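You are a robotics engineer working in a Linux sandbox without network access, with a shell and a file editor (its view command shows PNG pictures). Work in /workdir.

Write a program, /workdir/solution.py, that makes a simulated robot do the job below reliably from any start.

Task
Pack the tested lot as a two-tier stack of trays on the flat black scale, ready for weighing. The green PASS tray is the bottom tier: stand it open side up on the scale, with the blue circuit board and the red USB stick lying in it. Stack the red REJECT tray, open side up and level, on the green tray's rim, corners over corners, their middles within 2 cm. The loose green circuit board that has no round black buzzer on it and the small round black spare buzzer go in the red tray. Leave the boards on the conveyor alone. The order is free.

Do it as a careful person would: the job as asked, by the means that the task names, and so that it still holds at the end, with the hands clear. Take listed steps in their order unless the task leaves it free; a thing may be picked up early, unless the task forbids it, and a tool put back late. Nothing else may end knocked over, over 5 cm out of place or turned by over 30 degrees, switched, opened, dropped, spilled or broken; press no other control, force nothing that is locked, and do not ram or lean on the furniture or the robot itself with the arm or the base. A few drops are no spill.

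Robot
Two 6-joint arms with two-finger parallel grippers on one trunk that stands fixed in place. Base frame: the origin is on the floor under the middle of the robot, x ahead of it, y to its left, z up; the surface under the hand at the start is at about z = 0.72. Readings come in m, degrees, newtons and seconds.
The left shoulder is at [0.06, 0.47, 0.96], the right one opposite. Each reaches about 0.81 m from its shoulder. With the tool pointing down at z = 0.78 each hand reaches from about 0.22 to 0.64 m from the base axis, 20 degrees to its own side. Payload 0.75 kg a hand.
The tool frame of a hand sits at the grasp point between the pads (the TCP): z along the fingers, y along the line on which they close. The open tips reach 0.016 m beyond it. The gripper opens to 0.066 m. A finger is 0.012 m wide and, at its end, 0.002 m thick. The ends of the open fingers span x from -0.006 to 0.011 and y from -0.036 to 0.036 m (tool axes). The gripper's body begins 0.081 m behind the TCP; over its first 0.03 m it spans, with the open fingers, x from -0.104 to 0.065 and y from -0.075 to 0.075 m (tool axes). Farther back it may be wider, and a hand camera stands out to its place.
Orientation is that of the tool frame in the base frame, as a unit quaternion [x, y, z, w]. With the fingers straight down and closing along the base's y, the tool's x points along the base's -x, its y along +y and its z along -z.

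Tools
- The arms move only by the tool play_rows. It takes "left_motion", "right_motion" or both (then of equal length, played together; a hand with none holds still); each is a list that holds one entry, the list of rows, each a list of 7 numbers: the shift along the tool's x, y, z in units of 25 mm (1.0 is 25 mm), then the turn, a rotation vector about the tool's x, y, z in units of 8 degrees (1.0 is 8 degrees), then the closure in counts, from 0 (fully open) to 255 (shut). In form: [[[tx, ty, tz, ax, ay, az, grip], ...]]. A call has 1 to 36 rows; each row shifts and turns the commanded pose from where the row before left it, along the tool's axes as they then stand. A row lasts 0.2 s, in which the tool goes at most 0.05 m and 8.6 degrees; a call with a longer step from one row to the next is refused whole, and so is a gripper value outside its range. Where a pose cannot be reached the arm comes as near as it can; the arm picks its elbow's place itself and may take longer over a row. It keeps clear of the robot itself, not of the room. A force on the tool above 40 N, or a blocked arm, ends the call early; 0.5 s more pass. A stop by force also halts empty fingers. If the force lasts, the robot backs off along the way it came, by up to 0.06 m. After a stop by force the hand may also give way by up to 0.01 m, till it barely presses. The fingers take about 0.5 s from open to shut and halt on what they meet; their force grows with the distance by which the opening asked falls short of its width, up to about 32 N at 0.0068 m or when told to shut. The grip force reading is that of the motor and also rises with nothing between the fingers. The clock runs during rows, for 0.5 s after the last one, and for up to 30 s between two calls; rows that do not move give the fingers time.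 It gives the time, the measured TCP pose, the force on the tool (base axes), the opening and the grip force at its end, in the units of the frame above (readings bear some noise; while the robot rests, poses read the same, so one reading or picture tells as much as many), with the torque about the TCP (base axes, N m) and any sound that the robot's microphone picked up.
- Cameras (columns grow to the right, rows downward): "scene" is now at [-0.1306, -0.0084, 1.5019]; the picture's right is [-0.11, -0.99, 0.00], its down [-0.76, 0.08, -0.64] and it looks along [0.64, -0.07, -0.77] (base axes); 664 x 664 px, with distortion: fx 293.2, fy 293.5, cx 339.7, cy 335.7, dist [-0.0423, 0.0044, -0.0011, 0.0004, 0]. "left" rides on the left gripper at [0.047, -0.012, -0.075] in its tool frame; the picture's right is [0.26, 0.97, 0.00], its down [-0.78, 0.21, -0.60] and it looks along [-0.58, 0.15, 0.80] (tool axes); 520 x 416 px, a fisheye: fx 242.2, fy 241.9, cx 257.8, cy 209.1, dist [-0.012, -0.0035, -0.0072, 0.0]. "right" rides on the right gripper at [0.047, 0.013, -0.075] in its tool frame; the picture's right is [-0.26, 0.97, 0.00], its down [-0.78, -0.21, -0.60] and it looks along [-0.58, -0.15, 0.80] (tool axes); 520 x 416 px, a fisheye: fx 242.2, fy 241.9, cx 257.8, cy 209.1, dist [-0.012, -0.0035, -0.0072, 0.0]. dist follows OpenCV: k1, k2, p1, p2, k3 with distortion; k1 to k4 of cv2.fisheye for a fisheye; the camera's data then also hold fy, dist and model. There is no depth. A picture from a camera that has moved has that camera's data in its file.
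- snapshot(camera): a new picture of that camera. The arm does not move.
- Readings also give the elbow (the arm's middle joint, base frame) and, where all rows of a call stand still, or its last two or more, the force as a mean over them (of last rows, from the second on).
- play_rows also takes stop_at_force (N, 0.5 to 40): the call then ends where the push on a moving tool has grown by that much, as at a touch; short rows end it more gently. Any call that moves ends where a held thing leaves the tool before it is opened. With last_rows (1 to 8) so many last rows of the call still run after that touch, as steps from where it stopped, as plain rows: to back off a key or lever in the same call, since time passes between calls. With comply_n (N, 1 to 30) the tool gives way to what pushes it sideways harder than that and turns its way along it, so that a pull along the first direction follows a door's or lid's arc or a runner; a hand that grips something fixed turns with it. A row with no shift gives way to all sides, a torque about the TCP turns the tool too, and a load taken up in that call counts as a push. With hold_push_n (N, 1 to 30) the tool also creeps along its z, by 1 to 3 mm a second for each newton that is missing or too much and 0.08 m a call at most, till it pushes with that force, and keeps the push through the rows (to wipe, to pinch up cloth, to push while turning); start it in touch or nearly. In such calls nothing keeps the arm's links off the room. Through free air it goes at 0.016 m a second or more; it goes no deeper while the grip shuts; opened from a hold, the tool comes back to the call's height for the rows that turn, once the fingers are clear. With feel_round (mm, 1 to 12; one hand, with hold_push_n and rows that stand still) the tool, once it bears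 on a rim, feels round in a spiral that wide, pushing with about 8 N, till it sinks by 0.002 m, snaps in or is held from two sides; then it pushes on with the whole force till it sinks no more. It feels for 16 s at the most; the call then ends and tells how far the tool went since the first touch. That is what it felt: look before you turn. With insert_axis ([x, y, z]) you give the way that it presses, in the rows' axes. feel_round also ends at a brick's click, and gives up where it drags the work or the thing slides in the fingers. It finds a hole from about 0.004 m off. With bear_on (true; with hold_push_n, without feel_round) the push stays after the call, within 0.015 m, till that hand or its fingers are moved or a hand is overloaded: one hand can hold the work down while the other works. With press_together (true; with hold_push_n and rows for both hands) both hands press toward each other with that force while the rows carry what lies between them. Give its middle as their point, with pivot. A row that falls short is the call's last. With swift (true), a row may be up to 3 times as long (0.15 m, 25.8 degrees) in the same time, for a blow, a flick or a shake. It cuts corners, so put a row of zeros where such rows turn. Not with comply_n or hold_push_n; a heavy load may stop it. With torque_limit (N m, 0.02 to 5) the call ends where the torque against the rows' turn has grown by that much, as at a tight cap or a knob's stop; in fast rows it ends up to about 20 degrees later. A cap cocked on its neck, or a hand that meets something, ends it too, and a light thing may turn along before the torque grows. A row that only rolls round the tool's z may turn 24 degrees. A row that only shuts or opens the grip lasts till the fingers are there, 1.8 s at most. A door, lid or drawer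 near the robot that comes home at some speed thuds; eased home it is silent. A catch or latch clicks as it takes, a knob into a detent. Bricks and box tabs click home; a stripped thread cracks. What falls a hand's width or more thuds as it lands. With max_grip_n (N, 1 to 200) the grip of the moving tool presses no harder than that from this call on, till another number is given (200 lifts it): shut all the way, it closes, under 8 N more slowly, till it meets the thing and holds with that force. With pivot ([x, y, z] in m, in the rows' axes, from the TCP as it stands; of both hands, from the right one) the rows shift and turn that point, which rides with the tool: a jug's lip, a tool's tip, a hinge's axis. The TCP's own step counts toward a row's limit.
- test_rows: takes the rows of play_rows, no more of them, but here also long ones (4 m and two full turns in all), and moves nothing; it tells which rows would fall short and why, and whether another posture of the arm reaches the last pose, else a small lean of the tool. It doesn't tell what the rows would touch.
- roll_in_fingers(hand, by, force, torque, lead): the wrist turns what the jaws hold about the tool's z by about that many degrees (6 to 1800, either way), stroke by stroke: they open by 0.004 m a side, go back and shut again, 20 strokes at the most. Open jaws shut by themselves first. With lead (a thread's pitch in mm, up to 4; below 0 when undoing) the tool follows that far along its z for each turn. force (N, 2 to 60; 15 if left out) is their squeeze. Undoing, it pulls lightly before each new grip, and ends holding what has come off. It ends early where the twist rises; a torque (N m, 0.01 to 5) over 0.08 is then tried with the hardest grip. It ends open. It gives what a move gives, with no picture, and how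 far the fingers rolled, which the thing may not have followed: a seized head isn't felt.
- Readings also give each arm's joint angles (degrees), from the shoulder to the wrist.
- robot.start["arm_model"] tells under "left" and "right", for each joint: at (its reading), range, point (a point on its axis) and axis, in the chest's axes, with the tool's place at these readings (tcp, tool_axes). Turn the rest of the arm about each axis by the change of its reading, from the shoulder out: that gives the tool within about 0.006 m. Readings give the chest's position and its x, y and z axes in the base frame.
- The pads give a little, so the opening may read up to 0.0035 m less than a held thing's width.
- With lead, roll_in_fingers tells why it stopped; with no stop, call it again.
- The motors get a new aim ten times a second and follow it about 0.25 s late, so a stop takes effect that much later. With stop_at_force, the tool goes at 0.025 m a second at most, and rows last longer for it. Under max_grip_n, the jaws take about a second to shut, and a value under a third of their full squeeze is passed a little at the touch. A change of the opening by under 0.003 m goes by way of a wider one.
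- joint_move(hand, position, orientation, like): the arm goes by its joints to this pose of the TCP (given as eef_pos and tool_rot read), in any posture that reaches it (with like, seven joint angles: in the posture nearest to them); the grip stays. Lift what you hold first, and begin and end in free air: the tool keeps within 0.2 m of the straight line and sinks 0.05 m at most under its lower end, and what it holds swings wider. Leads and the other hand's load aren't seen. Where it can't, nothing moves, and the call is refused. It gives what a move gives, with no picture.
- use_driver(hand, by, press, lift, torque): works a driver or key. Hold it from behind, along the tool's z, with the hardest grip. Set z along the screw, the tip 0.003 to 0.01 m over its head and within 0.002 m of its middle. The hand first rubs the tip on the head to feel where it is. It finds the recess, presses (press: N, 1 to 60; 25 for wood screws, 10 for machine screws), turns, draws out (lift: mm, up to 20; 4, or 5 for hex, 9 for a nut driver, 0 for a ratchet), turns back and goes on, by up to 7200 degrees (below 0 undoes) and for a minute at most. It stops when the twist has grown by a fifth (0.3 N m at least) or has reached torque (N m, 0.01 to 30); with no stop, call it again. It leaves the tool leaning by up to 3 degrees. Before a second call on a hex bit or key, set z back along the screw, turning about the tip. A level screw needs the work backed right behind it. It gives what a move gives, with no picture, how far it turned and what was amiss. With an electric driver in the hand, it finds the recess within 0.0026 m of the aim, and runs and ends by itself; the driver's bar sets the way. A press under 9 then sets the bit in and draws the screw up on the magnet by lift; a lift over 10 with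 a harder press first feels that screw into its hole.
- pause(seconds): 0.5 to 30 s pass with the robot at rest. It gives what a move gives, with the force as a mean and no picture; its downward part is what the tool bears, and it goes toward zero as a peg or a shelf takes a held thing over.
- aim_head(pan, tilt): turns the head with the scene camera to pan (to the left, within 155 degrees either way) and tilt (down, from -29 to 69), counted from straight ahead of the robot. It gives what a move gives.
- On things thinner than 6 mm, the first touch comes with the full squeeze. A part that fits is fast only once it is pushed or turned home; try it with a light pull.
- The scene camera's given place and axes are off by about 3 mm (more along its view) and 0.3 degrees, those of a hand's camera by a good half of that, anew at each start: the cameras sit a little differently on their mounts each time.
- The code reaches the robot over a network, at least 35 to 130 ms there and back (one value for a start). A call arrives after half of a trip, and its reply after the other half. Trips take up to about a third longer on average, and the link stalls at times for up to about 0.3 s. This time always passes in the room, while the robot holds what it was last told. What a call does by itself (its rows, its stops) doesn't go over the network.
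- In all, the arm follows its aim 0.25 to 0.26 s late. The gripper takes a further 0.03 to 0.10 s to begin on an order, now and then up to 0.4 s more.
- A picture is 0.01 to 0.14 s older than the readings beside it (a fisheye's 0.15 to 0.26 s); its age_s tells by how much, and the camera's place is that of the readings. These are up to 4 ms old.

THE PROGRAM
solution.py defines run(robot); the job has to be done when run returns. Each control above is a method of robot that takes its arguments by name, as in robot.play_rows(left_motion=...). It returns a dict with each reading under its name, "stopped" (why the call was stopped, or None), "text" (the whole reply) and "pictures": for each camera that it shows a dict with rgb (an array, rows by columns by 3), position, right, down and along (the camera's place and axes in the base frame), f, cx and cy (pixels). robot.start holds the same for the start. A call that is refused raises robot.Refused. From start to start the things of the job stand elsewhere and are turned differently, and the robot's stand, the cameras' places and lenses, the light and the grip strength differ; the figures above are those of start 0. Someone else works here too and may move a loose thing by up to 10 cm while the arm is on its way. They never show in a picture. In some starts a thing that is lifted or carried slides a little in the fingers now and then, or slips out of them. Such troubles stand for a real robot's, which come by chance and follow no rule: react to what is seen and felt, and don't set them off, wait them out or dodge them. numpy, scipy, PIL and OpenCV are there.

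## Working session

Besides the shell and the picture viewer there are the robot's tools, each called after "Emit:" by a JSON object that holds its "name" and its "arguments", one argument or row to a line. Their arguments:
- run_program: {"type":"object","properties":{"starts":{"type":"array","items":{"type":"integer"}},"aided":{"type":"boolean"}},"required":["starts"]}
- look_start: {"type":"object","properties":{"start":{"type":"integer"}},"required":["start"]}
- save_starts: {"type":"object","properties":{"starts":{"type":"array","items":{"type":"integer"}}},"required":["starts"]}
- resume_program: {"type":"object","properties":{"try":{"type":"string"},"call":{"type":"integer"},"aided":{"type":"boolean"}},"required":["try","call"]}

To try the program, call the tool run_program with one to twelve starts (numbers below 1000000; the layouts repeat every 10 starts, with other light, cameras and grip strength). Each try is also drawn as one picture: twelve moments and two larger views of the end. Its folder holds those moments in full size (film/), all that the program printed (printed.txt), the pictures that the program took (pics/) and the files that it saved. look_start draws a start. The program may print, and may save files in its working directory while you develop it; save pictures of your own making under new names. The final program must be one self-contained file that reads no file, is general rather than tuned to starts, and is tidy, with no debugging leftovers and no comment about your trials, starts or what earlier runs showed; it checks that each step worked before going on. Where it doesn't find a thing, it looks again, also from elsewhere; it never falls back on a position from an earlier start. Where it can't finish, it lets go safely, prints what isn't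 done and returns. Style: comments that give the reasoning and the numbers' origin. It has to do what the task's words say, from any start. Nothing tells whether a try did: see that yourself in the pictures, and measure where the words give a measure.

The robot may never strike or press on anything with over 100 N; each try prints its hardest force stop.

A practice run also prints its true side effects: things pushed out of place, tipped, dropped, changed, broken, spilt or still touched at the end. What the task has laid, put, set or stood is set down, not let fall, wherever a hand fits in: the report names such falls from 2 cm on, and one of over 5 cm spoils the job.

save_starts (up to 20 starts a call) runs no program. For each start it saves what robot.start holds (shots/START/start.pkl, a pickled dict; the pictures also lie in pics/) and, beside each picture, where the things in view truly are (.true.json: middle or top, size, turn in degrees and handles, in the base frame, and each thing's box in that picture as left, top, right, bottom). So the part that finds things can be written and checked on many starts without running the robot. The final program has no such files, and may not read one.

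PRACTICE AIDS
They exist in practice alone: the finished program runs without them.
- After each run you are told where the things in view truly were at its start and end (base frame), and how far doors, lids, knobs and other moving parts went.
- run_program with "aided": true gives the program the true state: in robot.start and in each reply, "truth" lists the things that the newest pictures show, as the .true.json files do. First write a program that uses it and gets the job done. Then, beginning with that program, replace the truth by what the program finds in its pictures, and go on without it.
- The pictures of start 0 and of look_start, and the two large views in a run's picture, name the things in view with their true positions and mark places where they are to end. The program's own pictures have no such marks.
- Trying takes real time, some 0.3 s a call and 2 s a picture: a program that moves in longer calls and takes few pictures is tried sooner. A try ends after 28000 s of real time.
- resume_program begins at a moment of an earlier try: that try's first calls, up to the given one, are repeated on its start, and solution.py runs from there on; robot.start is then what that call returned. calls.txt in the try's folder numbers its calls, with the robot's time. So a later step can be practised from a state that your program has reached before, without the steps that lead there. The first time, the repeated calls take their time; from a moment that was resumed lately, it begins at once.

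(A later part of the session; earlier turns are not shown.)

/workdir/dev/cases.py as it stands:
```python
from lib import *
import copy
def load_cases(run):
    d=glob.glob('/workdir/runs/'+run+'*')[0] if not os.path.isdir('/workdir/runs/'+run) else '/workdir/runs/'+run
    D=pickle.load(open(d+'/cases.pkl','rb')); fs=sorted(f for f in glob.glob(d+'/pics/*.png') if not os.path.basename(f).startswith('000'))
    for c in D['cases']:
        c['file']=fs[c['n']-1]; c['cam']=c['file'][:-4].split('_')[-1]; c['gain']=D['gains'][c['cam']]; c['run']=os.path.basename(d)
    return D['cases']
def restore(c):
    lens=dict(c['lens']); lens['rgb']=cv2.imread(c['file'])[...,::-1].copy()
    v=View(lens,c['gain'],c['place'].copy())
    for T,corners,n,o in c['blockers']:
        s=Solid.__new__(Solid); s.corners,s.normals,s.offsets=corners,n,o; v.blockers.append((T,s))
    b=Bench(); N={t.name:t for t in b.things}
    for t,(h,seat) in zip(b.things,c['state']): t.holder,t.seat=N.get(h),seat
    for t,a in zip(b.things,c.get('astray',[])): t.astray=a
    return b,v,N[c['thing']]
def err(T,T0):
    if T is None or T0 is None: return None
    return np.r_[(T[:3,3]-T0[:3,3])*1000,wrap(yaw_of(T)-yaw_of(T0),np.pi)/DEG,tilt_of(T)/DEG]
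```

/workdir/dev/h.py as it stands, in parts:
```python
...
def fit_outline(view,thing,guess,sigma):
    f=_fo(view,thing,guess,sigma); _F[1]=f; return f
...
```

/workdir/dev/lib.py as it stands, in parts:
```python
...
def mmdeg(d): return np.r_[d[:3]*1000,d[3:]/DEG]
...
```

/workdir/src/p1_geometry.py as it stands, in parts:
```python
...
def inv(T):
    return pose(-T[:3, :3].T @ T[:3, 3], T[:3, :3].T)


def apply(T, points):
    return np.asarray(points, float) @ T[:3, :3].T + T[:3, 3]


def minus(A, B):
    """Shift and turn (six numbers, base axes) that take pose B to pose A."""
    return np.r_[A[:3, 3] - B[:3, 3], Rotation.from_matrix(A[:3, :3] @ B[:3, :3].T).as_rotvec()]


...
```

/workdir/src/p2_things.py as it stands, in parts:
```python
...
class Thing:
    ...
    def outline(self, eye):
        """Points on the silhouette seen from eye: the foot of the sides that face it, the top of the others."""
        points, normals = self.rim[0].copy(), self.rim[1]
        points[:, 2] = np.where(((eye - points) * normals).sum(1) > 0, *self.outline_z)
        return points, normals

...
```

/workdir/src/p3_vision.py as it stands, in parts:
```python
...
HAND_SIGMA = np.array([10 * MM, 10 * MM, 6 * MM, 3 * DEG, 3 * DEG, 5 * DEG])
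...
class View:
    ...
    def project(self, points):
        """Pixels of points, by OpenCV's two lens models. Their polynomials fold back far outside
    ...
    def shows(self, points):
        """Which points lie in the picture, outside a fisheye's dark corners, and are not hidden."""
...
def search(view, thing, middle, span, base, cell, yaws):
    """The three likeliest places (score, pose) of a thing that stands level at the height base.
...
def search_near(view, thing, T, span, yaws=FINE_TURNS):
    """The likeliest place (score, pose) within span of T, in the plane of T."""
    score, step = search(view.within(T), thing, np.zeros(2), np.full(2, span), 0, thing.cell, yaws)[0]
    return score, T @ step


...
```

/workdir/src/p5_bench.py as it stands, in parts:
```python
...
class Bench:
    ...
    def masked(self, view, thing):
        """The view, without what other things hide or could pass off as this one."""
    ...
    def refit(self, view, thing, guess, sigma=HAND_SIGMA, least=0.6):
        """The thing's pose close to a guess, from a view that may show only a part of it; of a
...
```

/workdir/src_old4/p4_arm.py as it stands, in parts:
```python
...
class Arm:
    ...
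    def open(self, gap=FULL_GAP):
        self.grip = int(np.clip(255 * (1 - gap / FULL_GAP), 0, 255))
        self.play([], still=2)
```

Emit:
{"name": "run_program", "arguments": {
  "starts": [115,111,114,120,122,123,126,127],
  "aided": true
}}

```text
start 115: the program ran to its end; ended at 399 s after 214 calls; force stops 0; side effects: none; picture: runs/031_start115/film.png
truly, at the start (base frame, m): pass tray middle [0.304, 0.098, 0.737], turned -175.0 degrees; kitchen scale pan top [0.378, -0.09, 0.738], turned -90.0 degrees; circuit board middle [0.526, 0.157, 0.727], turned 91.0 degrees; pass tray top [0.304, 0.098, 0.723], turned -175.0 degrees; usb stick middle [0.496, -0.336, 0.724], turned -40.0 degrees; reject tray middle [0.331, -0.336, 0.737], turned -90.0 degrees; circuit board without a buzzer middle [0.305, 0.235, 0.726], turned -52.0 degrees; reject tray top [0.331, -0.336, 0.723], turned -90.0 degrees; spare buzzer middle [0.45, -0.24, 0.725], turned 177.0 degrees; kitchen scale middle [0.36, -0.09, 0.729], turned -90.0 degrees; kitchen scale tare button middle [0.274, -0.145, 0.739], slid to -0.0 (shut 0.0, open 0.002); number five board carrier middle [0.58, -0.04, 0.733], turned 0.0 degrees; black stop button middle [0.55, 0.33, 0.779], slid to -0.0 (shut 0.0, open 0.005); right switch lead middle [0.724, -0.233, 0.853]; green start button middle [0.55, 0.39, 0.779], slid to -0.0 (shut 0.0, open 0.005); left second amplifier lead middle [0.741, 0.133, 0.846]
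truly, at the end (base frame, m): pass tray middle [0.373, -0.093, 0.755], turned -91.0 degrees; kitchen scale pan top [0.378, -0.09, 0.738], turned -90.0 degrees; pass tray top [0.373, -0.093, 0.741], turned -91.0 degrees; reject tray middle [0.373, -0.094, 0.79], turned -91.0 degrees; circuit board without a buzzer middle [0.373, -0.074, 0.783], turned -1.0 degrees; reject tray top [0.373, -0.094, 0.776], turned -91.0 degrees; spare buzzer middle [0.357, -0.131, 0.782], turned -153.0 degrees; kitchen scale tare button middle [0.274, -0.145, 0.739], slid to -0.0 (shut 0.0, open 0.002); station selector middle [0.55, 0.455, 0.784], turned to 60.0 degrees (shut 0.0, open 120.0); green start button middle [0.55, 0.39, 0.779], slid to -0.0 (shut 0.0, open 0.005); speed dial middle [0.55, 0.525, 0.784], turned to 60.0 degrees (shut 0.0, open 120.0); black stop button middle [0.55, 0.33, 0.779], slid to -0.0 (shut 0.0, open 0.005); direction switch middle [0.55, 0.595, 0.784], turned to 90.0 degrees (shut 0.0, open 90.0); kitchen scale middle [0.36, -0.09, 0.729], turned -90.0 degrees; main switch middle [0.55, 0.665, 0.784], turned to 90.0 degrees (shut 0.0, open 90.0); red emergency stop middle [0.645, 0.335, 0.799], slid to 0.0 (shut 0.0, open 0.008)
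truly, parts that move: kitchen scale tare button slides from 0 (shut) to 2 (open) mm: -0 at the start, -0 to -0 on the way, -0 at the end; black stop button slides from 0 (shut) to 5 (open) mm: -0 at the start, -0 to -0 on the way, -0 at the end; green start button slides from 0 (shut) to 5 (open) mm: -0 at the start, -0 to -0 on the way, -0 at the end; station selector turns from 0 (shut) to 120 (open) degrees: 60 at the start, 60 to 60 on the way, 60 at the end; speed dial turns from 0 (shut) to 120 (open) degrees: 60 at the start, 60 to 60 on the way, 60 at the end; direction switch turns from 0 (shut) to 90 (open) degrees: 90 at the start, 90 to 90 on the way, 90 at the end; main switch turns from 0 (shut) to 90 (open) degrees: 90 at the start, 90 to 90 on the way, 90 at the end; red emergency stop slides from 0 (shut) to 8 (open) mm: 0 at the start, 0 to 0 on the way, 0 at the end

start 111: the program ran to its end; ended at 537 s after 256 calls; force stops 0; side effects: none; picture: runs/031_start111/film.png
truly, at the start (base frame, m): pass tray middle [0.354, 0.275, 0.737], turned -91.0 degrees; kitchen scale pan top [0.428, 0.056, 0.738], turned -90.0 degrees; circuit board middle [0.486, 0.192, 0.727], turned 86.0 degrees; pass tray top [0.354, 0.275, 0.723], turned -91.0 degrees; usb stick middle [0.46, -0.325, 0.724], turned -70.0 degrees; reject tray middle [0.35, -0.175, 0.737], turned -90.0 degrees; circuit board without a buzzer middle [0.341, 0.479, 0.726], turned 156.0 degrees; reject tray top [0.35, -0.175, 0.723], turned -90.0 degrees; spare buzzer middle [0.465, -0.251, 0.725], turned -47.0 degrees; kitchen scale tare button middle [0.324, 0.001, 0.739], slid to -0.0 (shut 0.0, open 0.002); kitchen scale middle [0.41, 0.056, 0.729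], turned -90.0 degrees; black stop button middle [0.6, 0.33, 0.779], slid to -0.0 (shut 0.0, open 0.005); green start button middle [0.6, 0.39, 0.779], slid to -0.0 (shut 0.0, open 0.005); number five board carrier middle [0.63, 0.106, 0.733], turned 0.0 degrees; station selector middle [0.6, 0.455, 0.784], turned to 60.0 degrees (shut 0.0, open 120.0); red emergency stop middle [0.695, 0.335, 0.799], slid to 0.0 (shut 0.0, open 0.008)
truly, at the end (base frame, m): pass tray middle [0.417, 0.052, 0.755], turned -91.0 degrees; kitchen scale pan top [0.428, 0.056, 0.738], turned -90.0 degrees; pass tray top [0.417, 0.052, 0.741], turned -91.0 degrees; reject tray middle [0.417, 0.053, 0.79], turned -91.0 degrees; circuit board without a buzzer middle [0.419, 0.074, 0.783], turned -1.0 degrees; reject tray top [0.417, 0.053, 0.776], turned -91.0 degrees; spare buzzer middle [0.406, 0.02, 0.782], turned -18.0 degrees; station selector middle [0.6, 0.455, 0.784], turned to 60.0 degrees (shut 0.0, open 120.0); green start button middle [0.6, 0.39, 0.779], slid to -0.0 (shut 0.0, open 0.005); speed dial middle [0.6, 0.525, 0.784], turned to 60.0 degrees (shut 0.0, open 120.0); black stop button middle [0.6, 0.33, 0.779], slid to -0.0 (shut 0.0, open 0.005); direction switch middle [0.6, 0.595, 0.784], turned to 90.0 degrees (shut 0.0, open 90.0); kitchen scale tare button middle [0.324, 0.001, 0.739], slid to -0.0 (shut 0.0, open 0.002); red emergency stop middle [0.695, 0.335, 0.799], slid to 0.0 (shut 0.0, open 0.008)
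truly, parts that move: kitchen scale tare button slides from 0 (shut) to 2 (open) mm: -0 at the start, -0 to -0 on the way, -0 at the end; black stop button slides from 0 (shut) to 5 (open) mm: -0 at the start, -0 to -0 on the way, -0 at the end; green start button slides from 0 (shut) to 5 (open) mm: -0 at the start, -0 to -0 on the way, -0 at the end; station selector turns from 0 (shut) to 120 (open) degrees: 60 at the start, 60 to 60 on the way, 60 at the end; red emergency stop slides from 0 (shut) to 8 (open) mm: 0 at the start, 0 to 0 on the way, 0 at the end; speed dial turns from 0 (shut) to 120 (open) degrees: 60 at the start, 60 to 60 on the way, 60 at the end; direction switch turns from 0 (shut) to 90 (open) degrees: 90 at the start, 90 to 90 on the way, 90 at the end; main switch turns from 0 (shut) to 90 (open) degrees: 90 at the start, 90 to 90 on the way, 90 at the end
Trying again, as a move was stopped in row 11 (left hand): the held thing left the tool; the commanded pose is now the measured one.

start 114: the program ran to its end; ended at 430 s after 217 calls; force stops 0; side effects: none; picture: runs/031_start114/film.png
truly, at the start (base frame, m): pass tray middle [0.38, 0.154, 0.737], turned -90.0 degrees; kitchen scale pan top [0.428, -0.046, 0.738], turned -90.0 degrees; circuit board middle [0.495, 0.171, 0.727], turned 0.0 degrees; pass tray top [0.38, 0.154, 0.723], turned -90.0 degrees; usb stick middle [0.571, -0.342, 0.724], turned 155.0 degrees; reject tray middle [0.36, -0.314, 0.737], turned -90.0 degrees; circuit board without a buzzer middle [0.414, 0.321, 0.726], turned 144.0 degrees; reject tray top [0.36, -0.314, 0.723], turned -90.0 degrees; kitchen scale middle [0.41, -0.046, 0.729], turned -90.0 degrees;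 kitchen scale tare button middle [0.324, -0.101, 0.739], slid to -0.0 (shut 0.0, open 0.002); black stop button middle [0.6, 0.33, 0.779], slid to -0.0 (shut 0.0, open 0.005); number five board carrier middle [0.63, 0.004, 0.733], turned 0.0 degrees; green start button middle [0.6, 0.39, 0.779], slid to -0.0 (shut 0.0, open 0.005); red emergency stop middle [0.695, 0.335, 0.799], slid to 0.0 (shut 0.0, open 0.008); station selector middle [0.6, 0.455, 0.784], turned to 60.0 degrees (shut 0.0, open 120.0); left second amplifier lead middle [0.791, 0.133, 0.846]
truly, at the end (base frame, m): pass tray middle [0.42, -0.048, 0.755], turned -90.0 degrees; kitchen scale pan top [0.428, -0.046, 0.738], turned -90.0 degrees; pass tray top [0.42, -0.048, 0.741], turned -90.0 degrees; reject tray middle [0.42, -0.046, 0.79], turned -90.0 degrees; circuit board without a buzzer middle [0.418, -0.024, 0.783], turned 179.0 degrees; reject tray top [0.42, -0.046, 0.776], turned -90.0 degrees; spare buzzer middle [0.436, -0.085, 0.782], turned -180.0 degrees; kitchen scale tare button middle [0.324, -0.101, 0.739], slid to -0.0 (shut 0.0, open 0.002); station selector middle [0.6, 0.455, 0.784], turned to 60.0 degrees (shut 0.0, open 120.0); green start button middle [0.6, 0.39, 0.779], slid to -0.0 (shut 0.0, open 0.005); speed dial middle [0.6, 0.525, 0.784], turned to 60.0 degrees (shut 0.0, open 120.0); black stop button middle [0.6, 0.33, 0.779], slid to -0.0 (shut 0.0, open 0.005); direction switch middle [0.6, 0.595, 0.784], turned to 90.0 degrees (shut 0.0, open 90.0); kitchen scale middle [0.41, -0.046, 0.729], turned -90.0 degrees
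truly, parts that move: kitchen scale tare button slides from 0 (shut) to 2 (open) mm: -0 at the start, -0 to -0 on the way, -0 at the end; black stop button slides from 0 (shut) to 5 (open) mm: -0 at the start, -0 to -0 on the way, -0 at the end; green start button slides from 0 (shut) to 5 (open) mm: -0 at the start, -0 to -0 on the way, -0 at the end; red emergency stop slides from 0 (shut) to 8 (open) mm: 0 at the start, 0 to 0 on the way, 0 at the end; station selector turns from 0 (shut) to 120 (open) degrees: 60 at the start, 60 to 60 on the way, 60 at the end; speed dial turns from 0 (shut) to 120 (open) degrees: 60 at the start, 60 to 60 on the way, 60 at the end; direction switch turns from 0 (shut) to 90 (open) degrees: 90 at the start, 90 to 90 on the way, 90 at the end; main switch turns from 0 (shut) to 90 (open) degrees: 90 at the start, 90 to 90 on the way, 90 at the end

start 120: the program ran to its end; ended at 410 s after 223 calls; force stops 0; side effects: none; picture: runs/031_start120/film.png
truly, at the start (base frame, m): pass tray middle [0.38, 0.102, 0.737], turned -90.0 degrees; kitchen scale pan top [0.428, -0.098, 0.738], turned -90.0 degrees; circuit board middle [0.546, 0.141, 0.727], turned -89.0 degrees; pass tray top [0.38, 0.102, 0.723], turned -90.0 degrees; usb stick middle [0.474, -0.226, 0.724], turned 5.0 degrees; reject tray middle [0.378, -0.402, 0.737], turned -90.0 degrees; circuit board without a buzzer middle [0.337, 0.368, 0.726], turned -82.0 degrees; reject tray top [0.378, -0.402, 0.723], turned -90.0 degrees; spare buzzer middle [0.612, -0.239, 0.725], turned -11.0 degrees; kitchen scale tare button middle [0.324, -0.153, 0.739], slid to -0.0 (shut 0.0, open 0.002); kitchen scale middle [0.41, -0.098, 0.729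], turned -90.0 degrees; black stop button middle [0.6, 0.33, 0.779], slid to -0.0 (shut 0.0, open 0.005); number five board carrier middle [0.63, -0.048, 0.733], turned 0.0 degrees; right switch lead middle [0.774, -0.233, 0.853]; green start button middle [0.6, 0.39, 0.779], slid to -0.0 (shut 0.0, open 0.005); right cylinder cable middle [0.782, -0.191, 0.851]
truly, at the end (base frame, m): pass tray middle [0.422, -0.097, 0.755], turned -88.0 degrees; kitchen scale pan top [0.428, -0.098, 0.738], turned -90.0 degrees; pass tray top [0.422, -0.097, 0.741], turned -88.0 degrees; reject tray middle [0.423, -0.096, 0.79], turned 92.0 degrees; circuit board without a buzzer middle [0.424, -0.076, 0.783], turned 1.0 degrees; reject tray top [0.423, -0.096, 0.776], turned 92.0 degrees; spare buzzer middle [0.438, -0.135, 0.782], turned -39.0 degrees; kitchen scale tare button middle [0.324, -0.153, 0.739], slid to -0.0 (shut 0.0, open 0.002); station selector middle [0.6, 0.455, 0.784], turned to 60.0 degrees (shut 0.0, open 120.0); green start button middle [0.6, 0.39, 0.779], slid to -0.0 (shut 0.0, open 0.005); speed dial middle [0.6, 0.525, 0.784], turned to 60.0 degrees (shut 0.0, open 120.0); black stop button middle [0.6, 0.33, 0.779], slid to -0.0 (shut 0.0, open 0.005); direction switch middle [0.6, 0.595, 0.784], turned to 90.0 degrees (shut 0.0, open 90.0); kitchen scale middle [0.41, -0.098, 0.729], turned -90.0 degrees; red emergency stop middle [0.695, 0.335, 0.799], slid to 0.0 (shut 0.0, open 0.008)
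truly, parts that move: kitchen scale tare button slides from 0 (shut) to 2 (open) mm: -0 at the start, -0 to -0 on the way, -0 at the end; black stop button slides from 0 (shut) to 5 (open) mm: -0 at the start, -0 to -0 on the way, -0 at the end; green start button slides from 0 (shut) to 5 (open) mm: -0 at the start, -0 to -0 on the way, -0 at the end; station selector turns from 0 (shut) to 120 (open) degrees: 60 at the start, 60 to 60 on the way, 60 at the end; speed dial turns from 0 (shut) to 120 (open) degrees: 60 at the start, 60 to 60 on the way, 60 at the end; direction switch turns from 0 (shut) to 90 (open) degrees: 90 at the start, 90 to 90 on the way, 90 at the end; main switch turns from 0 (shut) to 90 (open) degrees: 90 at the start, 90 to 90 on the way, 90 at the end; red emergency stop slides from 0 (shut) to 8 (open) mm: 0 at the start, 0 to 0 on the way, 0 at the end

start 122: the program ran to its end; ended at 751 s after 319 calls; force stops 0; side effects: none; picture: runs/031_start122/film.png
truly, at the start (base frame, m): pass tray middle [0.294, 0.134, 0.737], turned -89.0 degrees; kitchen scale pan top [0.378, -0.082, 0.738], turned -90.0 degrees; circuit board middle [0.457, 0.101, 0.727], turned 148.0 degrees; pass tray top [0.294, 0.134, 0.723], turned -89.0 degrees; usb stick middle [0.575, -0.283, 0.724], turned -105.0 degrees; reject tray middle [0.365, -0.406, 0.737], turned -90.0 degrees; circuit board without a buzzer middle [0.407, 0.346, 0.726], turned -90.0 degrees; reject tray top [0.365, -0.406, 0.723], turned -90.0 degrees; spare buzzer middle [0.565, -0.17, 0.725], turned -38.0 degrees; kitchen scale tare button middle [0.274, -0.137, 0.739], slid to -0.0 (shut 0.0, open 0.002); kitchen scale middle [0.36, -0.082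, 0.729], turned -90.0 degrees; black stop button middle [0.55, 0.28, 0.779], slid to -0.0 (shut 0.0, open 0.005); number five board carrier middle [0.58, -0.032, 0.733], turned 0.0 degrees; right switch lead middle [0.724, -0.283, 0.853]; right cylinder cable middle [0.732, -0.241, 0.851]; green start button middle [0.55, 0.34, 0.779], slid to -0.0 (shut 0.0, open 0.005)
truly, at the end (base frame, m): pass tray middle [0.372, -0.083, 0.755], turned -90.0 degrees; kitchen scale pan top [0.378, -0.082, 0.738], turned -90.0 degrees; pass tray top [0.372, -0.083, 0.741], turned -90.0 degrees; reject tray middle [0.37, -0.084, 0.79], turned 90.0 degrees; circuit board without a buzzer middle [0.373, -0.062, 0.783], turned -178.0 degrees; reject tray top [0.37, -0.084, 0.776], turned 90.0 degrees; station selector middle [0.55, 0.405, 0.784], turned to 60.0 degrees (shut 0.0, open 120.0); speed dial middle [0.55, 0.475, 0.784], turned to 60.0 degrees (shut 0.0, open 120.0); kitchen scale tare button middle [0.274, -0.137, 0.739], slid to -0.0 (shut 0.0, open 0.002); direction switch middle [0.55, 0.545, 0.784], turned to 90.0 degrees (shut 0.0, open 90.0); green start button middle [0.55, 0.34, 0.779], slid to -0.0 (shut 0.0, open 0.005); black stop button middle [0.55, 0.28, 0.779], slid to -0.0 (shut 0.0, open 0.005); main switch middle [0.55, 0.615, 0.784], turned to 90.0 degrees (shut 0.0, open 90.0); kitchen scale middle [0.36, -0.082, 0.729], turned -90.0 degrees; red emergency stop middle [0.645, 0.285, 0.799], slid to 0.0 (shut 0.0, open 0.008)
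truly, parts that move: kitchen scale tare button slides from 0 (shut) to 2 (open) mm: -0 at the start, -0 to -0 on the way, -0 at the end; black stop button slides from 0 (shut) to 5 (open) mm: -0 at the start, -0 to -0 on the way, -0 at the end; green start button slides from 0 (shut) to 5 (open) mm: -0 at the start, -0 to -0 on the way, -0 at the end; speed dial turns from 0 (shut) to 120 (open) degrees: 60 at the start, 60 to 60 on the way, 60 at the end; station selector turns from 0 (shut) to 120 (open) degrees: 60 at the start, 60 to 60 on the way, 60 at the end; direction switch turns from 0 (shut) to 90 (open) degrees: 90 at the start, 90 to 90 on the way, 90 at the end; main switch turns from 0 (shut) to 90 (open) degrees: 90 at the start, 90 to 90 on the way, 90 at the end; red emergency stop slides from 0 (shut) to 8 (open) mm: 0 at the start, 0 to 0 on the way, 0 at the end
Trying again, as the fingers missed the buzzer.
Trying again, as the buzzer is nowhere to be seen.
Trying again, as the buzzer is nowhere to be seen.
Trying again, as the buzzer is nowhere to be seen.
Trying again, as the buzzer is nowhere to be seen.
Trying again, as the buzzer is nowhere to be seen.
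Not done: putting the buzzer in the red tray.

start 123: the program ran to its end; ended at 618 s after 310 calls; force stops 0; side effects: none; picture: runs/031_start123/film.png
truly, at the start (base frame, m): pass tray middle [0.294, 0.219, 0.737], turned 76.0 degrees; kitchen scale pan top [0.378, 0.023, 0.738], turned -90.0 degrees; circuit board middle [0.45, 0.228, 0.727], turned 155.0 degrees; pass tray top [0.294, 0.219, 0.723], turned 76.0 degrees; usb stick middle [0.375, -0.301, 0.724], turned 65.0 degrees; reject tray middle [0.3, -0.158, 0.737], turned -90.0 degrees; circuit board without a buzzer middle [0.392, 0.421, 0.726], turned -134.0 degrees; reject tray top [0.3, -0.158, 0.723], turned -90.0 degrees; spare buzzer middle [0.562, -0.117, 0.725], turned 47.0 degrees; kitchen scale middle [0.36, 0.023, 0.729], turned -90.0 degrees; kitchen scale tare button middle [0.274, -0.032, 0.739], slid to -0.0 (shut 0.0, open 0.002); black stop button middle [0.55, 0.28, 0.779], slid to -0.0 (shut 0.0, open 0.005); green start button middle [0.55, 0.34, 0.779], slid to -0.0 (shut 0.0, open 0.005); station selector middle [0.55, 0.405, 0.784], turned to 60.0 degrees (shut 0.0, open 120.0); number five board carrier middle [0.58, 0.073, 0.733], turned 0.0 degrees; red emergency stop middle [0.645, 0.285, 0.799], slid to 0.0 (shut 0.0, open 0.008)
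truly, at the end (base frame, m): pass tray middle [0.375, 0.012, 0.755], turned 90.0 degrees; kitchen scale pan top [0.378, 0.023, 0.738], turned -90.0 degrees; pass tray top [0.375, 0.012, 0.741], turned 90.0 degrees; reject tray middle [0.376, 0.01, 0.79], turned -90.0 degrees; circuit board without a buzzer middle [0.377, 0.03, 0.783], turned -180.0 degrees; reject tray top [0.376, 0.01, 0.776], turned -90.0 degrees; spare buzzer middle [0.39, -0.029, 0.782], turned -13.0 degrees; speed dial middle [0.55, 0.475, 0.784], turned to 60.0 degrees (shut 0.0, open 120.0); station selector middle [0.55, 0.405, 0.784], turned to 60.0 degrees (shut 0.0, open 120.0); direction switch middle [0.55, 0.545, 0.784], turned to 90.0 degrees (shut 0.0, open 90.0); green start button middle [0.55, 0.34, 0.779], slid to -0.0 (shut 0.0, open 0.005); black stop button middle [0.55, 0.28, 0.779], slid to -0.0 (shut 0.0, open 0.005); kitchen scale tare button middle [0.274, -0.032, 0.739], slid to -0.0 (shut 0.0, open 0.002); red emergency stop middle [0.645, 0.285, 0.799], slid to 0.0 (shut 0.0, open 0.008); blue spot switch middle [0.645, 0.615, 0.784], turned to 90.0 degrees (shut 0.0, open 90.0)
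truly, parts that move: kitchen scale tare button slides from 0 (shut) to 2 (open) mm: -0 at the start, -0 to -0 on the way, -0 at the end; black stop button slides from 0 (shut) to 5 (open) mm: -0 at the start, -0 to -0 on the way, -0 at the end; green start button slides from 0 (shut) to 5 (open) mm: -0 at the start, -0 to -0 on the way, -0 at the end; station selector turns from 0 (shut) to 120 (open) degrees: 60 at the start, 60 to 60 on the way, 60 at the end; red emergency stop slides from 0 (shut) to 8 (open) mm: 0 at the start, 0 to 0 on the way, 0 at the end; speed dial turns from 0 (shut) to 120 (open) degrees: 60 at the start, 60 to 60 on the way, 60 at the end; direction switch turns from 0 (shut) to 90 (open) degrees: 90 at the start, 90 to 90 on the way, 90 at the end; main switch turns from 0 (shut) to 90 (open) degrees: 90 at the start, 90 to 90 on the way, 90 at the end
Trying again, as something is in the way of the green board.

start 126: the program ran to its end; ended at 446 s after 220 calls; force stops 0; side effects: none; picture: runs/031_start126/film.png
truly, at the start (base frame, m): pass tray middle [0.383, 0.231, 0.737], turned 100.0 degrees; kitchen scale pan top [0.428, 0.041, 0.738], turned -90.0 degrees; circuit board middle [0.546, 0.221, 0.727], turned 145.0 degrees; pass tray top [0.383, 0.231, 0.723], turned 100.0 degrees; usb stick middle [0.52, -0.351, 0.724], turned -8.0 degrees; reject tray middle [0.377, -0.272, 0.737], turned -90.0 degrees; circuit board without a buzzer middle [0.473, 0.396, 0.726], turned -7.0 degrees; reject tray top [0.377, -0.272, 0.723], turned -90.0 degrees; spare buzzer middle [0.526, -0.144, 0.725], turned 100.0 degrees; kitchen scale tare button middle [0.324, -0.014, 0.739], slid to -0.0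 (shut 0.0, open 0.002); kitchen scale middle [0.41, 0.041, 0.729], turned -90.0 degrees; black stop button middle [0.6, 0.33, 0.779], slid to -0.0 (shut 0.0, open 0.005); green start button middle [0.6, 0.39, 0.779], slid to -0.0 (shut 0.0, open 0.005); number five board carrier middle [0.63, 0.091, 0.733], turned 0.0 degrees; station selector middle [0.6, 0.455, 0.784], turned to 60.0 degrees (shut 0.0, open 120.0); red emergency stop middle [0.695, 0.335, 0.799], slid to 0.0 (shut 0.0, open 0.008)
truly, at the end (base frame, m): pass tray middle [0.421, 0.042, 0.755], turned 90.0 degrees; kitchen scale pan top [0.428, 0.041, 0.738], turned -90.0 degrees; pass tray top [0.421, 0.042, 0.741], turned 90.0 degrees; usb stick middle [0.411, 0.003, 0.746], turned 1.0 degrees; reject tray middle [0.421, 0.043, 0.79], turned -90.0 degrees; circuit board without a buzzer middle [0.423, 0.064, 0.783], turned 0.0 degrees; reject tray top [0.421, 0.043, 0.776], turned -90.0 degrees; spare buzzer middle [0.414, 0.005, 0.782], turned 129.0 degrees; station selector middle [0.6, 0.455, 0.784], turned to 60.0 degrees (shut 0.0, open 120.0); green start button middle [0.6, 0.39, 0.779], slid to -0.0 (shut 0.0, open 0.005); speed dial middle [0.6, 0.525, 0.784], turned to 60.0 degrees (shut 0.0, open 120.0); black stop button middle [0.6, 0.33, 0.779], slid to -0.0 (shut 0.0, open 0.005); direction switch middle [0.6, 0.595, 0.784], turned to 90.0 degrees (shut 0.0, open 90.0); kitchen scale tare button middle [0.324, -0.014, 0.739], slid to -0.0 (shut 0.0, open 0.002)
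truly, parts that move: kitchen scale tare button slides from 0 (shut) to 2 (open) mm: -0 at the start, -0 to -0 on the way, -0 at the end; black stop button slides from 0 (shut) to 5 (open) mm: -0 at the start, -0 to -0 on the way, -0 at the end; green start button slides from 0 (shut) to 5 (open) mm: -0 at the start, -0 to -0 on the way, -0 at the end; station selector turns from 0 (shut) to 120 (open) degrees: 60 at the start, 60 to 60 on the way, 60 at the end; red emergency stop slides from 0 (shut) to 8 (open) mm: 0 at the start, 0 to 0 on the way, 0 at the end; speed dial turns from 0 (shut) to 120 (open) degrees: 60 at the start, 60 to 60 on the way, 60 at the end; direction switch turns from 0 (shut) to 90 (open) degrees: 90 at the start, 90 to 90 on the way, 90 at the end; main switch turns from 0 (shut) to 90 (open) degrees: 90 at the start, 90 to 90 on the way, 90 at the end

start 127: the program ran to its end; ended at 427 s after 226 calls; force stops 0; side effects: none; picture: runs/031_start127/film.png
truly, at the start (base frame, m): pass tray middle [0.363, 0.213, 0.737], turned -174.0 degrees; kitchen scale pan top [0.378, -0.116, 0.738], turned -90.0 degrees; circuit board middle [0.468, 0.099, 0.727], turned 90.0 degrees; pass tray top [0.363, 0.213, 0.723], turned -174.0 degrees; usb stick middle [0.514, -0.249, 0.724], turned -29.0 degrees; reject tray middle [0.346, -0.367, 0.737], turned -90.0 degrees; circuit board without a buzzer middle [0.368, 0.357, 0.726], turned 174.0 degrees; reject tray top [0.346, -0.367, 0.723], turned -90.0 degrees; spare buzzer middle [0.462, -0.26, 0.725], turned 29.0 degrees; kitchen scale middle [0.36, -0.116, 0.729], turned -90.0 degrees; kitchen scale tare button middle [0.274, -0.171, 0.739], slid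 to -0.0 (shut 0.0, open 0.002); number five board carrier middle [0.58, -0.066, 0.733], turned 0.0 degrees; black stop button middle [0.55, 0.28, 0.779], slid to -0.0 (shut 0.0, open 0.005); right cylinder cable middle [0.732, -0.241, 0.851]; green start button middle [0.55, 0.34, 0.779], slid to -0.0 (shut 0.0, open 0.005); right switch lead middle [0.724, -0.283, 0.853]
truly, at the end (base frame, m): pass tray middle [0.374, -0.118, 0.755], turned 90.0 degrees; kitchen scale pan top [0.378, -0.116, 0.738], turned -90.0 degrees; pass tray top [0.374, -0.118, 0.741], turned 90.0 degrees; reject tray middle [0.376, -0.117, 0.79], turned 90.0 degrees; circuit board without a buzzer middle [0.379, -0.101, 0.783], turned -180.0 degrees; reject tray top [0.376, -0.117, 0.776], turned 90.0 degrees; spare buzzer middle [0.365, -0.16, 0.782], turned 60.0 degrees; station selector middle [0.55, 0.405, 0.784], turned to 60.0 degrees (shut 0.0, open 120.0); speed dial middle [0.55, 0.475, 0.784], turned to 60.0 degrees (shut 0.0, open 120.0); kitchen scale tare button middle [0.274, -0.171, 0.739], slid to -0.0 (shut 0.0, open 0.002); green start button middle [0.55, 0.34, 0.779], slid to -0.0 (shut 0.0, open 0.005); direction switch middle [0.55, 0.545, 0.784], turned to 90.0 degrees (shut 0.0, open 90.0); black stop button middle [0.55, 0.28, 0.779], slid to -0.0 (shut 0.0, open 0.005); kitchen scale middle [0.36, -0.116, 0.729], turned -90.0 degrees; red emergency stop middle [0.645, 0.285, 0.799], slid to 0.0 (shut 0.0, open 0.008); blue spot switch middle [0.645, 0.615, 0.784], turned to 90.0 degrees (shut 0.0, open 90.0)
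truly, parts that move: kitchen scale tare button slides from 0 (shut) to 2 (open) mm: -0 at the start, -0 to -0 on the way, -0 at the end; black stop button slides from 0 (shut) to 5 (open) mm: -0 at the start, -0 to -0 on the way, -0 at the end; green start button slides from 0 (shut) to 5 (open) mm: -0 at the start, -0 to -0 on the way, -0 at the end; station selector turns from 0 (shut) to 120 (open) degrees: 60 at the start, 60 to 60 on the way, 60 at the end; speed dial turns from 0 (shut) to 120 (open) degrees: 60 at the start, 60 to 60 on the way, 60 at the end; direction switch turns from 0 (shut) to 90 (open) degrees: 90 at the start, 90 to 90 on the way, 90 at the end; red emergency stop slides from 0 (shut) to 8 (open) mm: 0 at the start, 0 to 0 on the way, 0 at the end; right near clamp jaw slides from 0 (shut) to 60 (open) mm: 0.3 at the start, 0.3 to 0.3 on the way, 0.3 at the end
```

```bash
cd /workdir && sed -n '/PLAN buzzer/,/TROUBLE/p' runs/031_start122/log.txt | cut -c1-150; for f in runs/031*/log.txt; do echo $f; sed -n '/PLAN buzzer/,/LAID buzzer/p' $f | grep -E "PLAN b|touch|picked|TRUE" | cut -c1-130 | head -7; done; sed -n '/PLAN green board/,/TROUBLE/p' runs/031_start123/log.txt | cut -c1-150; grep "TRUE MOVE" runs/031*/log.txt
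```

```text
[140] PLAN buzzer right lean 7 [-1.   0.  16.9] spot [41. 12.]
[142] see right red tray True  0.94 1.00 [0.5 0.6] err [ 7.2  3.2 -0.  -0.5  0. ] shift [10.3  1.4  2.3] [-0.8  0.4  0.2]
[145] see right buzzer True  0.35 1.00 [2.2 2.8] err [ 9.9  2.8 -2.8 38.   0. ]
[147]   refit buzzer 1.00 24 [ 0.3 -0.3  0.4  0.4 -0.2  0. ] err [10.1  2.6 -2.4 38.   0.4]
[156] touch right over 5.3 hand-goal [ 2.8  3.2  8.6  0.6 -0.5 -0.4] deficits [3.8 2.5 2.6 2.9 2.5 3.9 6.3]
[161] touch right over 0.1 hand-goal [-3.4 -1.4  0.3 -0.8  0.9 -0.1] deficits [ 0.7 -0.7 -2.4]
[162] TROUBLE the fingers missed the buzzer
runs/031_start111/log.txt
[177] PLAN buzzer right lean 7 [-0.5 -0.8 16.9] spot [-41.  12.]
[190] touch right over 8.0 hand-goal [ 3.3  0.6  8.2  0.4 -0.8  0. ] deficits [-1.9 -0.1  2.9  3.4]
[197] touch right over -2.2 hand-goal [ 1.  -0.9 -2.   0.1 -0.5 -0.7] deficits [0.  0.4 1.6 2.5 0.3]
[198] picked buzzer gap 11.5
[207] touch right over 7.7 hand-goal [ 2.5  2.   7.8  0.5  0.1 -0. ] deficits [-1.5 -0.1  0.8  4.7]
runs/031_start114/log.txt
[6] PLAN buzzer right lean 14 [-2.5 -1.5 17.5] spot [-41. -12.]
[23] touch right over 2.2 hand-goal [ 0.5  1.7  2.1  0.3 -0.1 -0.1] deficits [-1.1 -0.3  2.5  0.6 -0.1  1.9  4.3]
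[29] touch right over -2.6 hand-goal [-0.6  1.  -2.5  0.2 -0.2  0. ] deficits [ 1.6 -0.5  0.2 -2.6]
[30] picked buzzer gap 11.4
[40] touch right over 6.6 hand-goal [ 3.1  1.8  6.7  0.3 -0.6  0. ] deficits [ 1.4 -0.3 -0.3  2.1  4.6]
runs/031_start115/log.txt
[139] PLAN buzzer right lean 7 [-0.8  0.5 16.9] spot [-41.  12.]
[154] touch right over 4.6 hand-goal [-1.3  1.   4.6 -0.1  0.3 -0.2] deficits [ 3.3 -1.  -1.9 -1.1  0.7  3.1]
[159] touch right over -1.2 hand-goal [-4.8 -0.4 -1.2 -0.3  0.9  0.5] deficits [-0.1 -2.1 -3.6]
[160] picked buzzer gap 11.4
[171] touch right over 2.6 hand-goal [ 1.9  1.8  2.7  0.6 -0.6  0. ] deficits [-1.9  0.6  1.3  1.8  2.6  5. ]
runs/031_start120/log.txt
[145] PLAN buzzer right lean 14 [ 0.   2.9 17.5] spot [41. 12.]
[161] touch right over 3.3 hand-goal [ 2.   1.2  4.  -0.1 -0.4  0.2] deficits [ 0.1 -0.5 -0.9  0.1 -0.5  2.   4.3]
[167] touch right over -0.1 hand-goal [ 1.   0.6  0.   0.  -0.1  0.1] deficits [-0.2  0.3  1.2  0.1]
[168] picked buzzer gap 11.7
[183] touch right over -3.5 hand-goal [ 3.   2.3 -3.2  0.5 -1.1  0.6] deficits [ 0.8 -2.3  1.9 -0.4  2.  -0.1  2.3  2.2  4.6  7. ]
runs/031_start122/log.txt
[140] PLAN buzzer right lean 7 [-1.   0.  16.9] spot [41. 12.]
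[156] touch right over 5.3 hand-goal [ 2.8  3.2  8.6  0.6 -0.5 -0.4] deficits [3.8 2.5 2.6 2.9 2.5 3.9 6.3]
[161] touch right over 0.1 hand-goal [-3.4 -1.4  0.3 -0.8  0.9 -0.1] deficits [ 0.7 -0.7 -2.4]
[209] touch left over 1.9 hand-goal [ 3.  -1.   2.4 -0.1 -0.4 -0.6] deficits [-1.8  0.1  0.5  0.2  0.2  2.3  4.7]
[210] picked green board gap 4.5
[221] touch left over 1.7 hand-goal [ 1.4 -1.   2.6 -0.4 -0.2  1. ] deficits [-3.   0.6  0.7  2.   3.6  5.2]
runs/031_start123/log.txt
[142] PLAN buzzer right lean 14 [-2.5 -1.5 17.5] spot [-41. -12.]
[157] touch right over 4.9 hand-goal [ 0.  -0.3  5.6 -0.2  0.3 -0.2] deficits [-1.7 -2.3 -0.2 -0.1  2.7  5.1]
[163] touch right over -0.5 hand-goal [ 1.3  1.   0.4 -0.1 -0.1  0. ] deficits [-1.1  1.2  0.6  0.6]
[164] picked buzzer gap 10.9
[175] touch right over 1.5 hand-goal [ 1.6  3.   1.7  0.5 -0.6  0.2] deficits [-2.7  1.5  1.2  0.8  2.3  4.7]
runs/031_start126/log.txt
[140] PLAN buzzer right lean 7 [-0.8  0.5 16.9] spot [-41.  12.]
[155] touch right over 3.1 hand-goal [ 1.4  0.1  2.4  0.2 -0.6 -0.1] deficits [ 0.3  0.4  0.3 -2.  -0.5  1.6]
[161] touch right over -0.2 hand-goal [ 1.3 -0.1  0.8 -0.  -0.3 -0.4] deficits [-0.4  2.   1.1  0.2]
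[162] picked buzzer gap 11.0
[174] touch right over 0.9 hand-goal [ 3.3  2.9  6.3  0.5 -0.6 -0.1] deficits [-0.2  1.3 -0.7 -0.7 -0.8  1.6  4.1]
runs/031_start127/log.txt
[146] PLAN buzzer right lean 7 [-0.5 -0.8 16.9] spot [ 41. -12.]
[162] touch right over 1.3 hand-goal [-1.4 -0.5  1.3 -0.3  0.7  0. ] deficits [ 0.7 -0.6 -0.7 -0.1 -0.9 -0.1  2.3]
[168] touch right over -0.3 hand-goal [ 1.  -1.1 -0.1 -0.4 -0.1  0.1] deficits [ 0.5 -0.4 -1.2 -0.3]
[169] picked buzzer gap 11.6
[181] touch right over -0.2 hand-goal [ 1.3  0.9 -0.1  0.1 -0.5 -0. ] deficits [-0.2 -0.6 -0.8 -0.8 -0.6  0.4  3. ]
[182] PLAN green board left lean -0 [ -1.  -24.2  21. ] spot [19.7  0. ]
[184] see left red tray True  0.89 1.00 [0.6 0.7] err [ 5.5 -0.6 -0.   0.2  0. ] shift [10.  -0.4 -3.1] [ 3.5 -2.5 -2.8]
[184] see left buzzer True  0.82 1.00 [2.6 2.4] err [  5.2  -1.7  -4.1 -46.8   0. ]
[187] see left green board True  0.32 0.69 [1.7 2.3] err [16.6 -1.9 -3.2  1.5  0. ]
[187] PLAN green board left lean -0 [ -1.  -24.2  21. ] spot [19.8  0. ]
[191] see left green board True  0.48 0.79 [2.3 2.1] err [17.  -2.2 -3.6  2.   0. ]
[193]   refit green board 0.65 56 [-3.3  0.7  0.9  0.1 -0.2  0.7] err [13.7 -1.5 -2.7  2.7  0.2]
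[204] touch left over -0.8 hand-goal [ 3.7 -0.5 -0.3  0.1 -0.8 -0.2] deficits [ 0.7 -0.2 -0.2  0.6 -0.7 -0.1  0.8  2.8  5.2]
[205] picked green board gap 4.4
[207]   refit green board 0.98 49 [ 3.5  0.5 -1.8 -1.5 -0.4 -0.4] err [ 5.9 -3.6  2.2 -0.1  1.7]
[207]   refit red tray 0.03 1 [-2.5 42.7 29.  -0.1  0.  -9.7] err [ 26.8  51.  -12.1  -0.9   0.8]
[214] touch left over 24.7 hand-goal [ 4.5 -6.6 25.7 -2.  -1.5 -0. ] deficits [14.7 16.2 17.9 20.2]
[214] TROUBLE something is in the way of the green board
[270] PLAN green board left lean -0 [ 1.  24.2 21. ] spot [19.8  0. ]
[272] see left red tray True  0.96 1.00 [0.5 0.6] err [ 5.5 -0.6 -0.   0.2  0. ] shift [10.2  1.  -2.8] [ 3.2 -2.5 -3.3]
[272] see left buzzer True  0.82 1.00 [2.6 2.3] err [  5.6  -1.   -3.8 -46.8   0. ]
[276] see left green board True ASTRAY 0.61 0.89 [1.9 1.3] err [15.9  2.8 -0.8  1.7  4.8]
[278]   refit green board 0.89 76 [-1.9  3.1  0.1  1.   0.7  0.7] err [14.   6.  -0.7  2.3  4. ]
[287] touch left over 0.4 hand-goal [ 2.3 -0.6  0.7 -0.1 -0.2  0.3] deficits [ 0.1 -0.  -0.3 -0.3 -1.1 -0.1  1.4]
[288] picked green board gap 4.6
[290]   refit green board 1.00 45 [ 2.2  1.5 -0.9  1.1  0.   0. ] err [ 7.5 -0.8  2.5  0.5  1.4]
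[290]   refit red tray 1.00 23 [ 3.6  0.1  1.4 -0.3 -0.   0.6] err [ 9.  -0.5  1.4  0.8  0.3]
[302] touch left over 0.0 hand-goal [ 1.6 -2.3  0.6 -0.5 -0.3  0.1] deficits [ 0.1  0.7 -0.4  0.1  0.9  2.8  3.9  5.6  8. ]
[308] see left red tray True  0.94 1.00 [0.6 0.6] err [ 8.   1.5 -0.   0.8  0. ] shift [12.6  2.3 -3.4] [ 3.3 -2.5 -2.5]
[308] see left green board True  0.67 1.00 [1.4 1.7] err [ 7.3  1.  -1.4  0.8  0. ]
[308] see left buzzer True  0.70 1.00 [2.7 2.4] err [  8.5   0.6  -3.3 -46.2   0. ]
[308] LAID green board red tray seat [19.5 -0.5  3.  -0.   0. ] true [-20.   1.   4.   0.] tilt 0
[310]   refit red tray 1.00 108 [-2.  -1.7  0.  -0.   0.  -0. ] err [ 6.  -0.2 -0.   0.8  0. ]
[310] stands True [0]
[310] survey scale[ 4 -1  0  0] green tray*[2 0 0 0] red tray*[6 0 0 1]
[310] END cpu 96 t 617.6 | buzzer [39. 14.  4. 77.] tilt 0 | green tray [ 15. -11.  18. -90.] tilt 0 | USB stick [-39. -22.   4. -90.] tilt 0 | blue b
runs/031_start111/log.txt:[41] TRUE MOVE usb stick [-72. -18.   0.] tilt 0
runs/031_start123/log.txt:[230] TRUE MOVE pass tray [ 2. -2.  0.] tilt 0
runs/031_start123/log.txt:[230] TRUE MOVE reject tray [ 3. -2.  0.] tilt 0
runs/031_start123/log.txt:[230] TRUE MOVE spare buzzer [ 3. -2.  0.] tilt 0
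runs/031_start123/log.txt:[245] TRUE MOVE circuit board [ 3. -1.  0.] tilt 0
runs/031_start123/log.txt:[245] TRUE MOVE usb stick [ 3. -1.  0.] tilt 0
runs/031_start127/log.txt:[68] TRUE MOVE pass tray [2. 3. 0.] tilt 0
```

```bash
cd /workdir && python3 - <<'EOF'
import glob,re,numpy as np,collections
rows=[]
for f in sorted(glob.glob('runs/0[23]*/log.txt')):
    for l in open(f):
        m=re.search(r'touch (\w+) over ([-\d.]+) hand-goal \[([^\]]*)\]',l)
        if m: rows.append((f.split('/')[1],m[1],float(m[2]),[float(x) for x in m[3].split()]))
d=np.array([r[3][2]-r[2] for r in rows])
print(len(d),np.percentile(d,[1,10,50,75,90,95,98,100]).round(1))
by=collections.defaultdict(list)
for r,x in zip(rows,d): by[(int(r[0].split('start')[1])%10,r[1])].append(x)
for k in sorted(by): print(k,len(by[k]),'med %.1f'%np.median(by[k]),'>2:',[round(float(x),1) for x in by[k] if x>2])
EOF
cat dev/reg5.py
```

```text
634 [-1.3 -0.1  0.2  0.5  1.2  1.9  3.2  8.2]
(0, 'left') 20 med 0.1 >2: []
(0, 'right') 34 med 0.2 >2: [2.3]
(1, 'left') 26 med 0.4 >2: [3.2, 3.1, 3.4]
(1, 'right') 28 med 0.2 >2: [3.4, 3.0]
(2, 'left') 27 med 0.4 >2: [3.9]
(2, 'right') 31 med 0.3 >2: [3.3]
(3, 'left') 36 med 0.4 >2: [2.5, 2.2]
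(3, 'right') 32 med 0.0 >2: [3.8, 3.7, 2.4]
(4, 'left') 61 med 0.3 >2: [5.0, 2.9, 5.8, 2.8, 2.9]
(4, 'right') 72 med 0.0 >2: [2.2]
(5, 'left') 23 med 0.4 >2: []
(5, 'right') 28 med 0.1 >2: []
(6, 'left') 28 med 0.1 >2: []
(6, 'right') 34 med 0.4 >2: [2.3, 8.2, 4.5, 3.8, 5.4]
(7, 'left') 25 med 0.2 >2: [2.7, 4.0, 3.1, 2.6]
(7, 'right') 28 med 0.2 >2: []
(8, 'left') 30 med -0.1 >2: []
(8, 'right') 30 med 0.2 >2: [2.2]
(9, 'left') 20 med 0.1 >2: []
(9, 'right') 21 med 0.4 >2: []
from cases import *
from multiprocessing import Pool
_fo=fit_outline; LOG=[]
def fit_outline(*a):
    f=_fo(*a); LOG.append(f); return f
import lib; lib.fit_outline=fit_outline
def one(c):
    b,v,t=restore(c); g=c['args'][0]; scene=c['cam']=='scene'
    held=c['ctx'] in ('offset','held')
    LOG.clear(); T=b.refit(v,t,g,SCENE_SIGMA if scene else HAND_SIGMA,least=.85 if c["ctx"]=="offset" else .6)
    f=next((f for f in LOG if f.pose is T),None) if T is not None else max(LOG,key=lambda f:f.count*f.share**2)
    return dict(run=c['run'],call=c['call'],ctx=c['ctx'],name=t.name,n=len(LOG),first=LOG[0].share,share=f.share if f else -1,count=f.count if f else 0,ok=T is not None,d=None if f is None or f.pose is None else mmdeg(minus(f.pose,g)),e=err(T,c['truth'][t.name]))
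if __name__=='__main__':
    C=[]
    for g in sys.argv[1:]:
      for d in sorted(glob.glob('/workdir/runs/'+g+'*')):
        if not os.path.exists(d+'/cases.pkl'): continue
        for c in load_cases(os.path.basename(d)):
            if c['kind']=='refit' and 'tray' in c['thing']:
                g0=c['args'][0]; b,v,t=None,None,None
                i=['scale','green tray','red tray'].index(c['thing'])
                nb=len(c['blockers'])
                if c['cam']=='scene': c['ctx']='scene'
                elif nb>=9: c['ctx']='offset'
                elif nb==5: c['ctx']='home'
                else:
                    h,seat=c['state'][i]
                    c['ctx']='held' if h is None and apart(seat,g0)>1e-6 or abs(seat[2,3]-g0[2,3])>1e-6 and h is None else 'last'
                C.append(c)
    with Pool(2) as p: R=p.map(one,C,4)
    for ctx in ('scene','offset','home','held','last'):
        S=[r for r in R if r['ctx']==ctx]
        print(ctx,len(S),'share pct',(np.percentile([r['share'] for r in S if r['share']>=0],[0,2,10,50])*100).round(),'too little',sum(r['share']<0 for r in S))
        for r in S:
            if r['n']>1 or not r['ok']: print('   ',r['run'],r['call'],r['name'],'first %.2f -> %.2f'%(r['first'],r['share']),r['count'],r['ok'],r['d'],r['e'])
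```

```bash
cd /workdir/dev && cat > v5.py <<'EOF'
from cases import *
ims=[]
for run,call in (('031_start123',207),('027_start94',186),('027_start104',239),('027_start114',189)):
    c=[c for c in load_cases(run) if c['kind']=='refit' and c['call']==call and 'tray' in c['thing']][0]
    b,v,t=restore(c); guess=c['args'][0]
    T=b.refit(v,t,*c['args']); m=b.masked(v,t)
    f0=fit_outline(m,t,guess,HAND_SIGMA)
    print(run,'first',f0.shown,f0.count,mmdeg(minus(f0.pose,guess)),'col',search_near(m,t,f0.pose,0,[0])[0])
    if T is not None:
        f1=fit_outline(m,t,T,HAND_SIGMA); print('   won',f1.shown,f1.count,mmdeg(minus(T,guess)),'col',search_near(m,t,T,0,[0])[0])
    im=v.lens['rgb'][...,::-1].copy()
    for U,col in ((guess,(0,255,0)),(f0.pose,(0,255,255)),(T,(255,0,255))):
        if U is None: continue
        p=apply(U,t.outline(apply(inv(U),v.place[:3,3]))[0]); ok=m.shows(p)
        for a in v.project(p[ok]): cv2.circle(im,tuple(np.round(a).astype(int)),1,col,-1)
    ims.append(im)
cv2.imwrite('../v/a.png',cv2.resize(np.vstack([np.hstack(ims[:2]),np.hstack(ims[2:])]),None,fx=1.3,fy=1.3))
EOF
python3 v5.py
```

```text
031_start123 first 27 25 [ 1.   0.   0.  -0.1  0.   0.5] col 0.017450057
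   won 25 25 [ 21.3  51.6 -12.1  -0.8  -0.   -1.1] col 0.055307966
027_start94 first 37 26 [ 5.5  0.2 -0.   1.1  0.1  0.6] col 0.0016812009
   won 47 39 [  3.5 -48.1 -14.7   0.5  -0.8   0.7] col 0.10467699
027_start104 first 32 18 [-0.   2.2 -0.5  0.1  0.2  1. ] col -0.09353261
027_start114 first 35 31 [ 0.1 -2.2 -7.5 -1.  -0.2  1.4] col 0.09424497
   won 35 31 [ 0.1 -2.2 -7.5 -1.  -0.2  1.4] col 0.09424497
```

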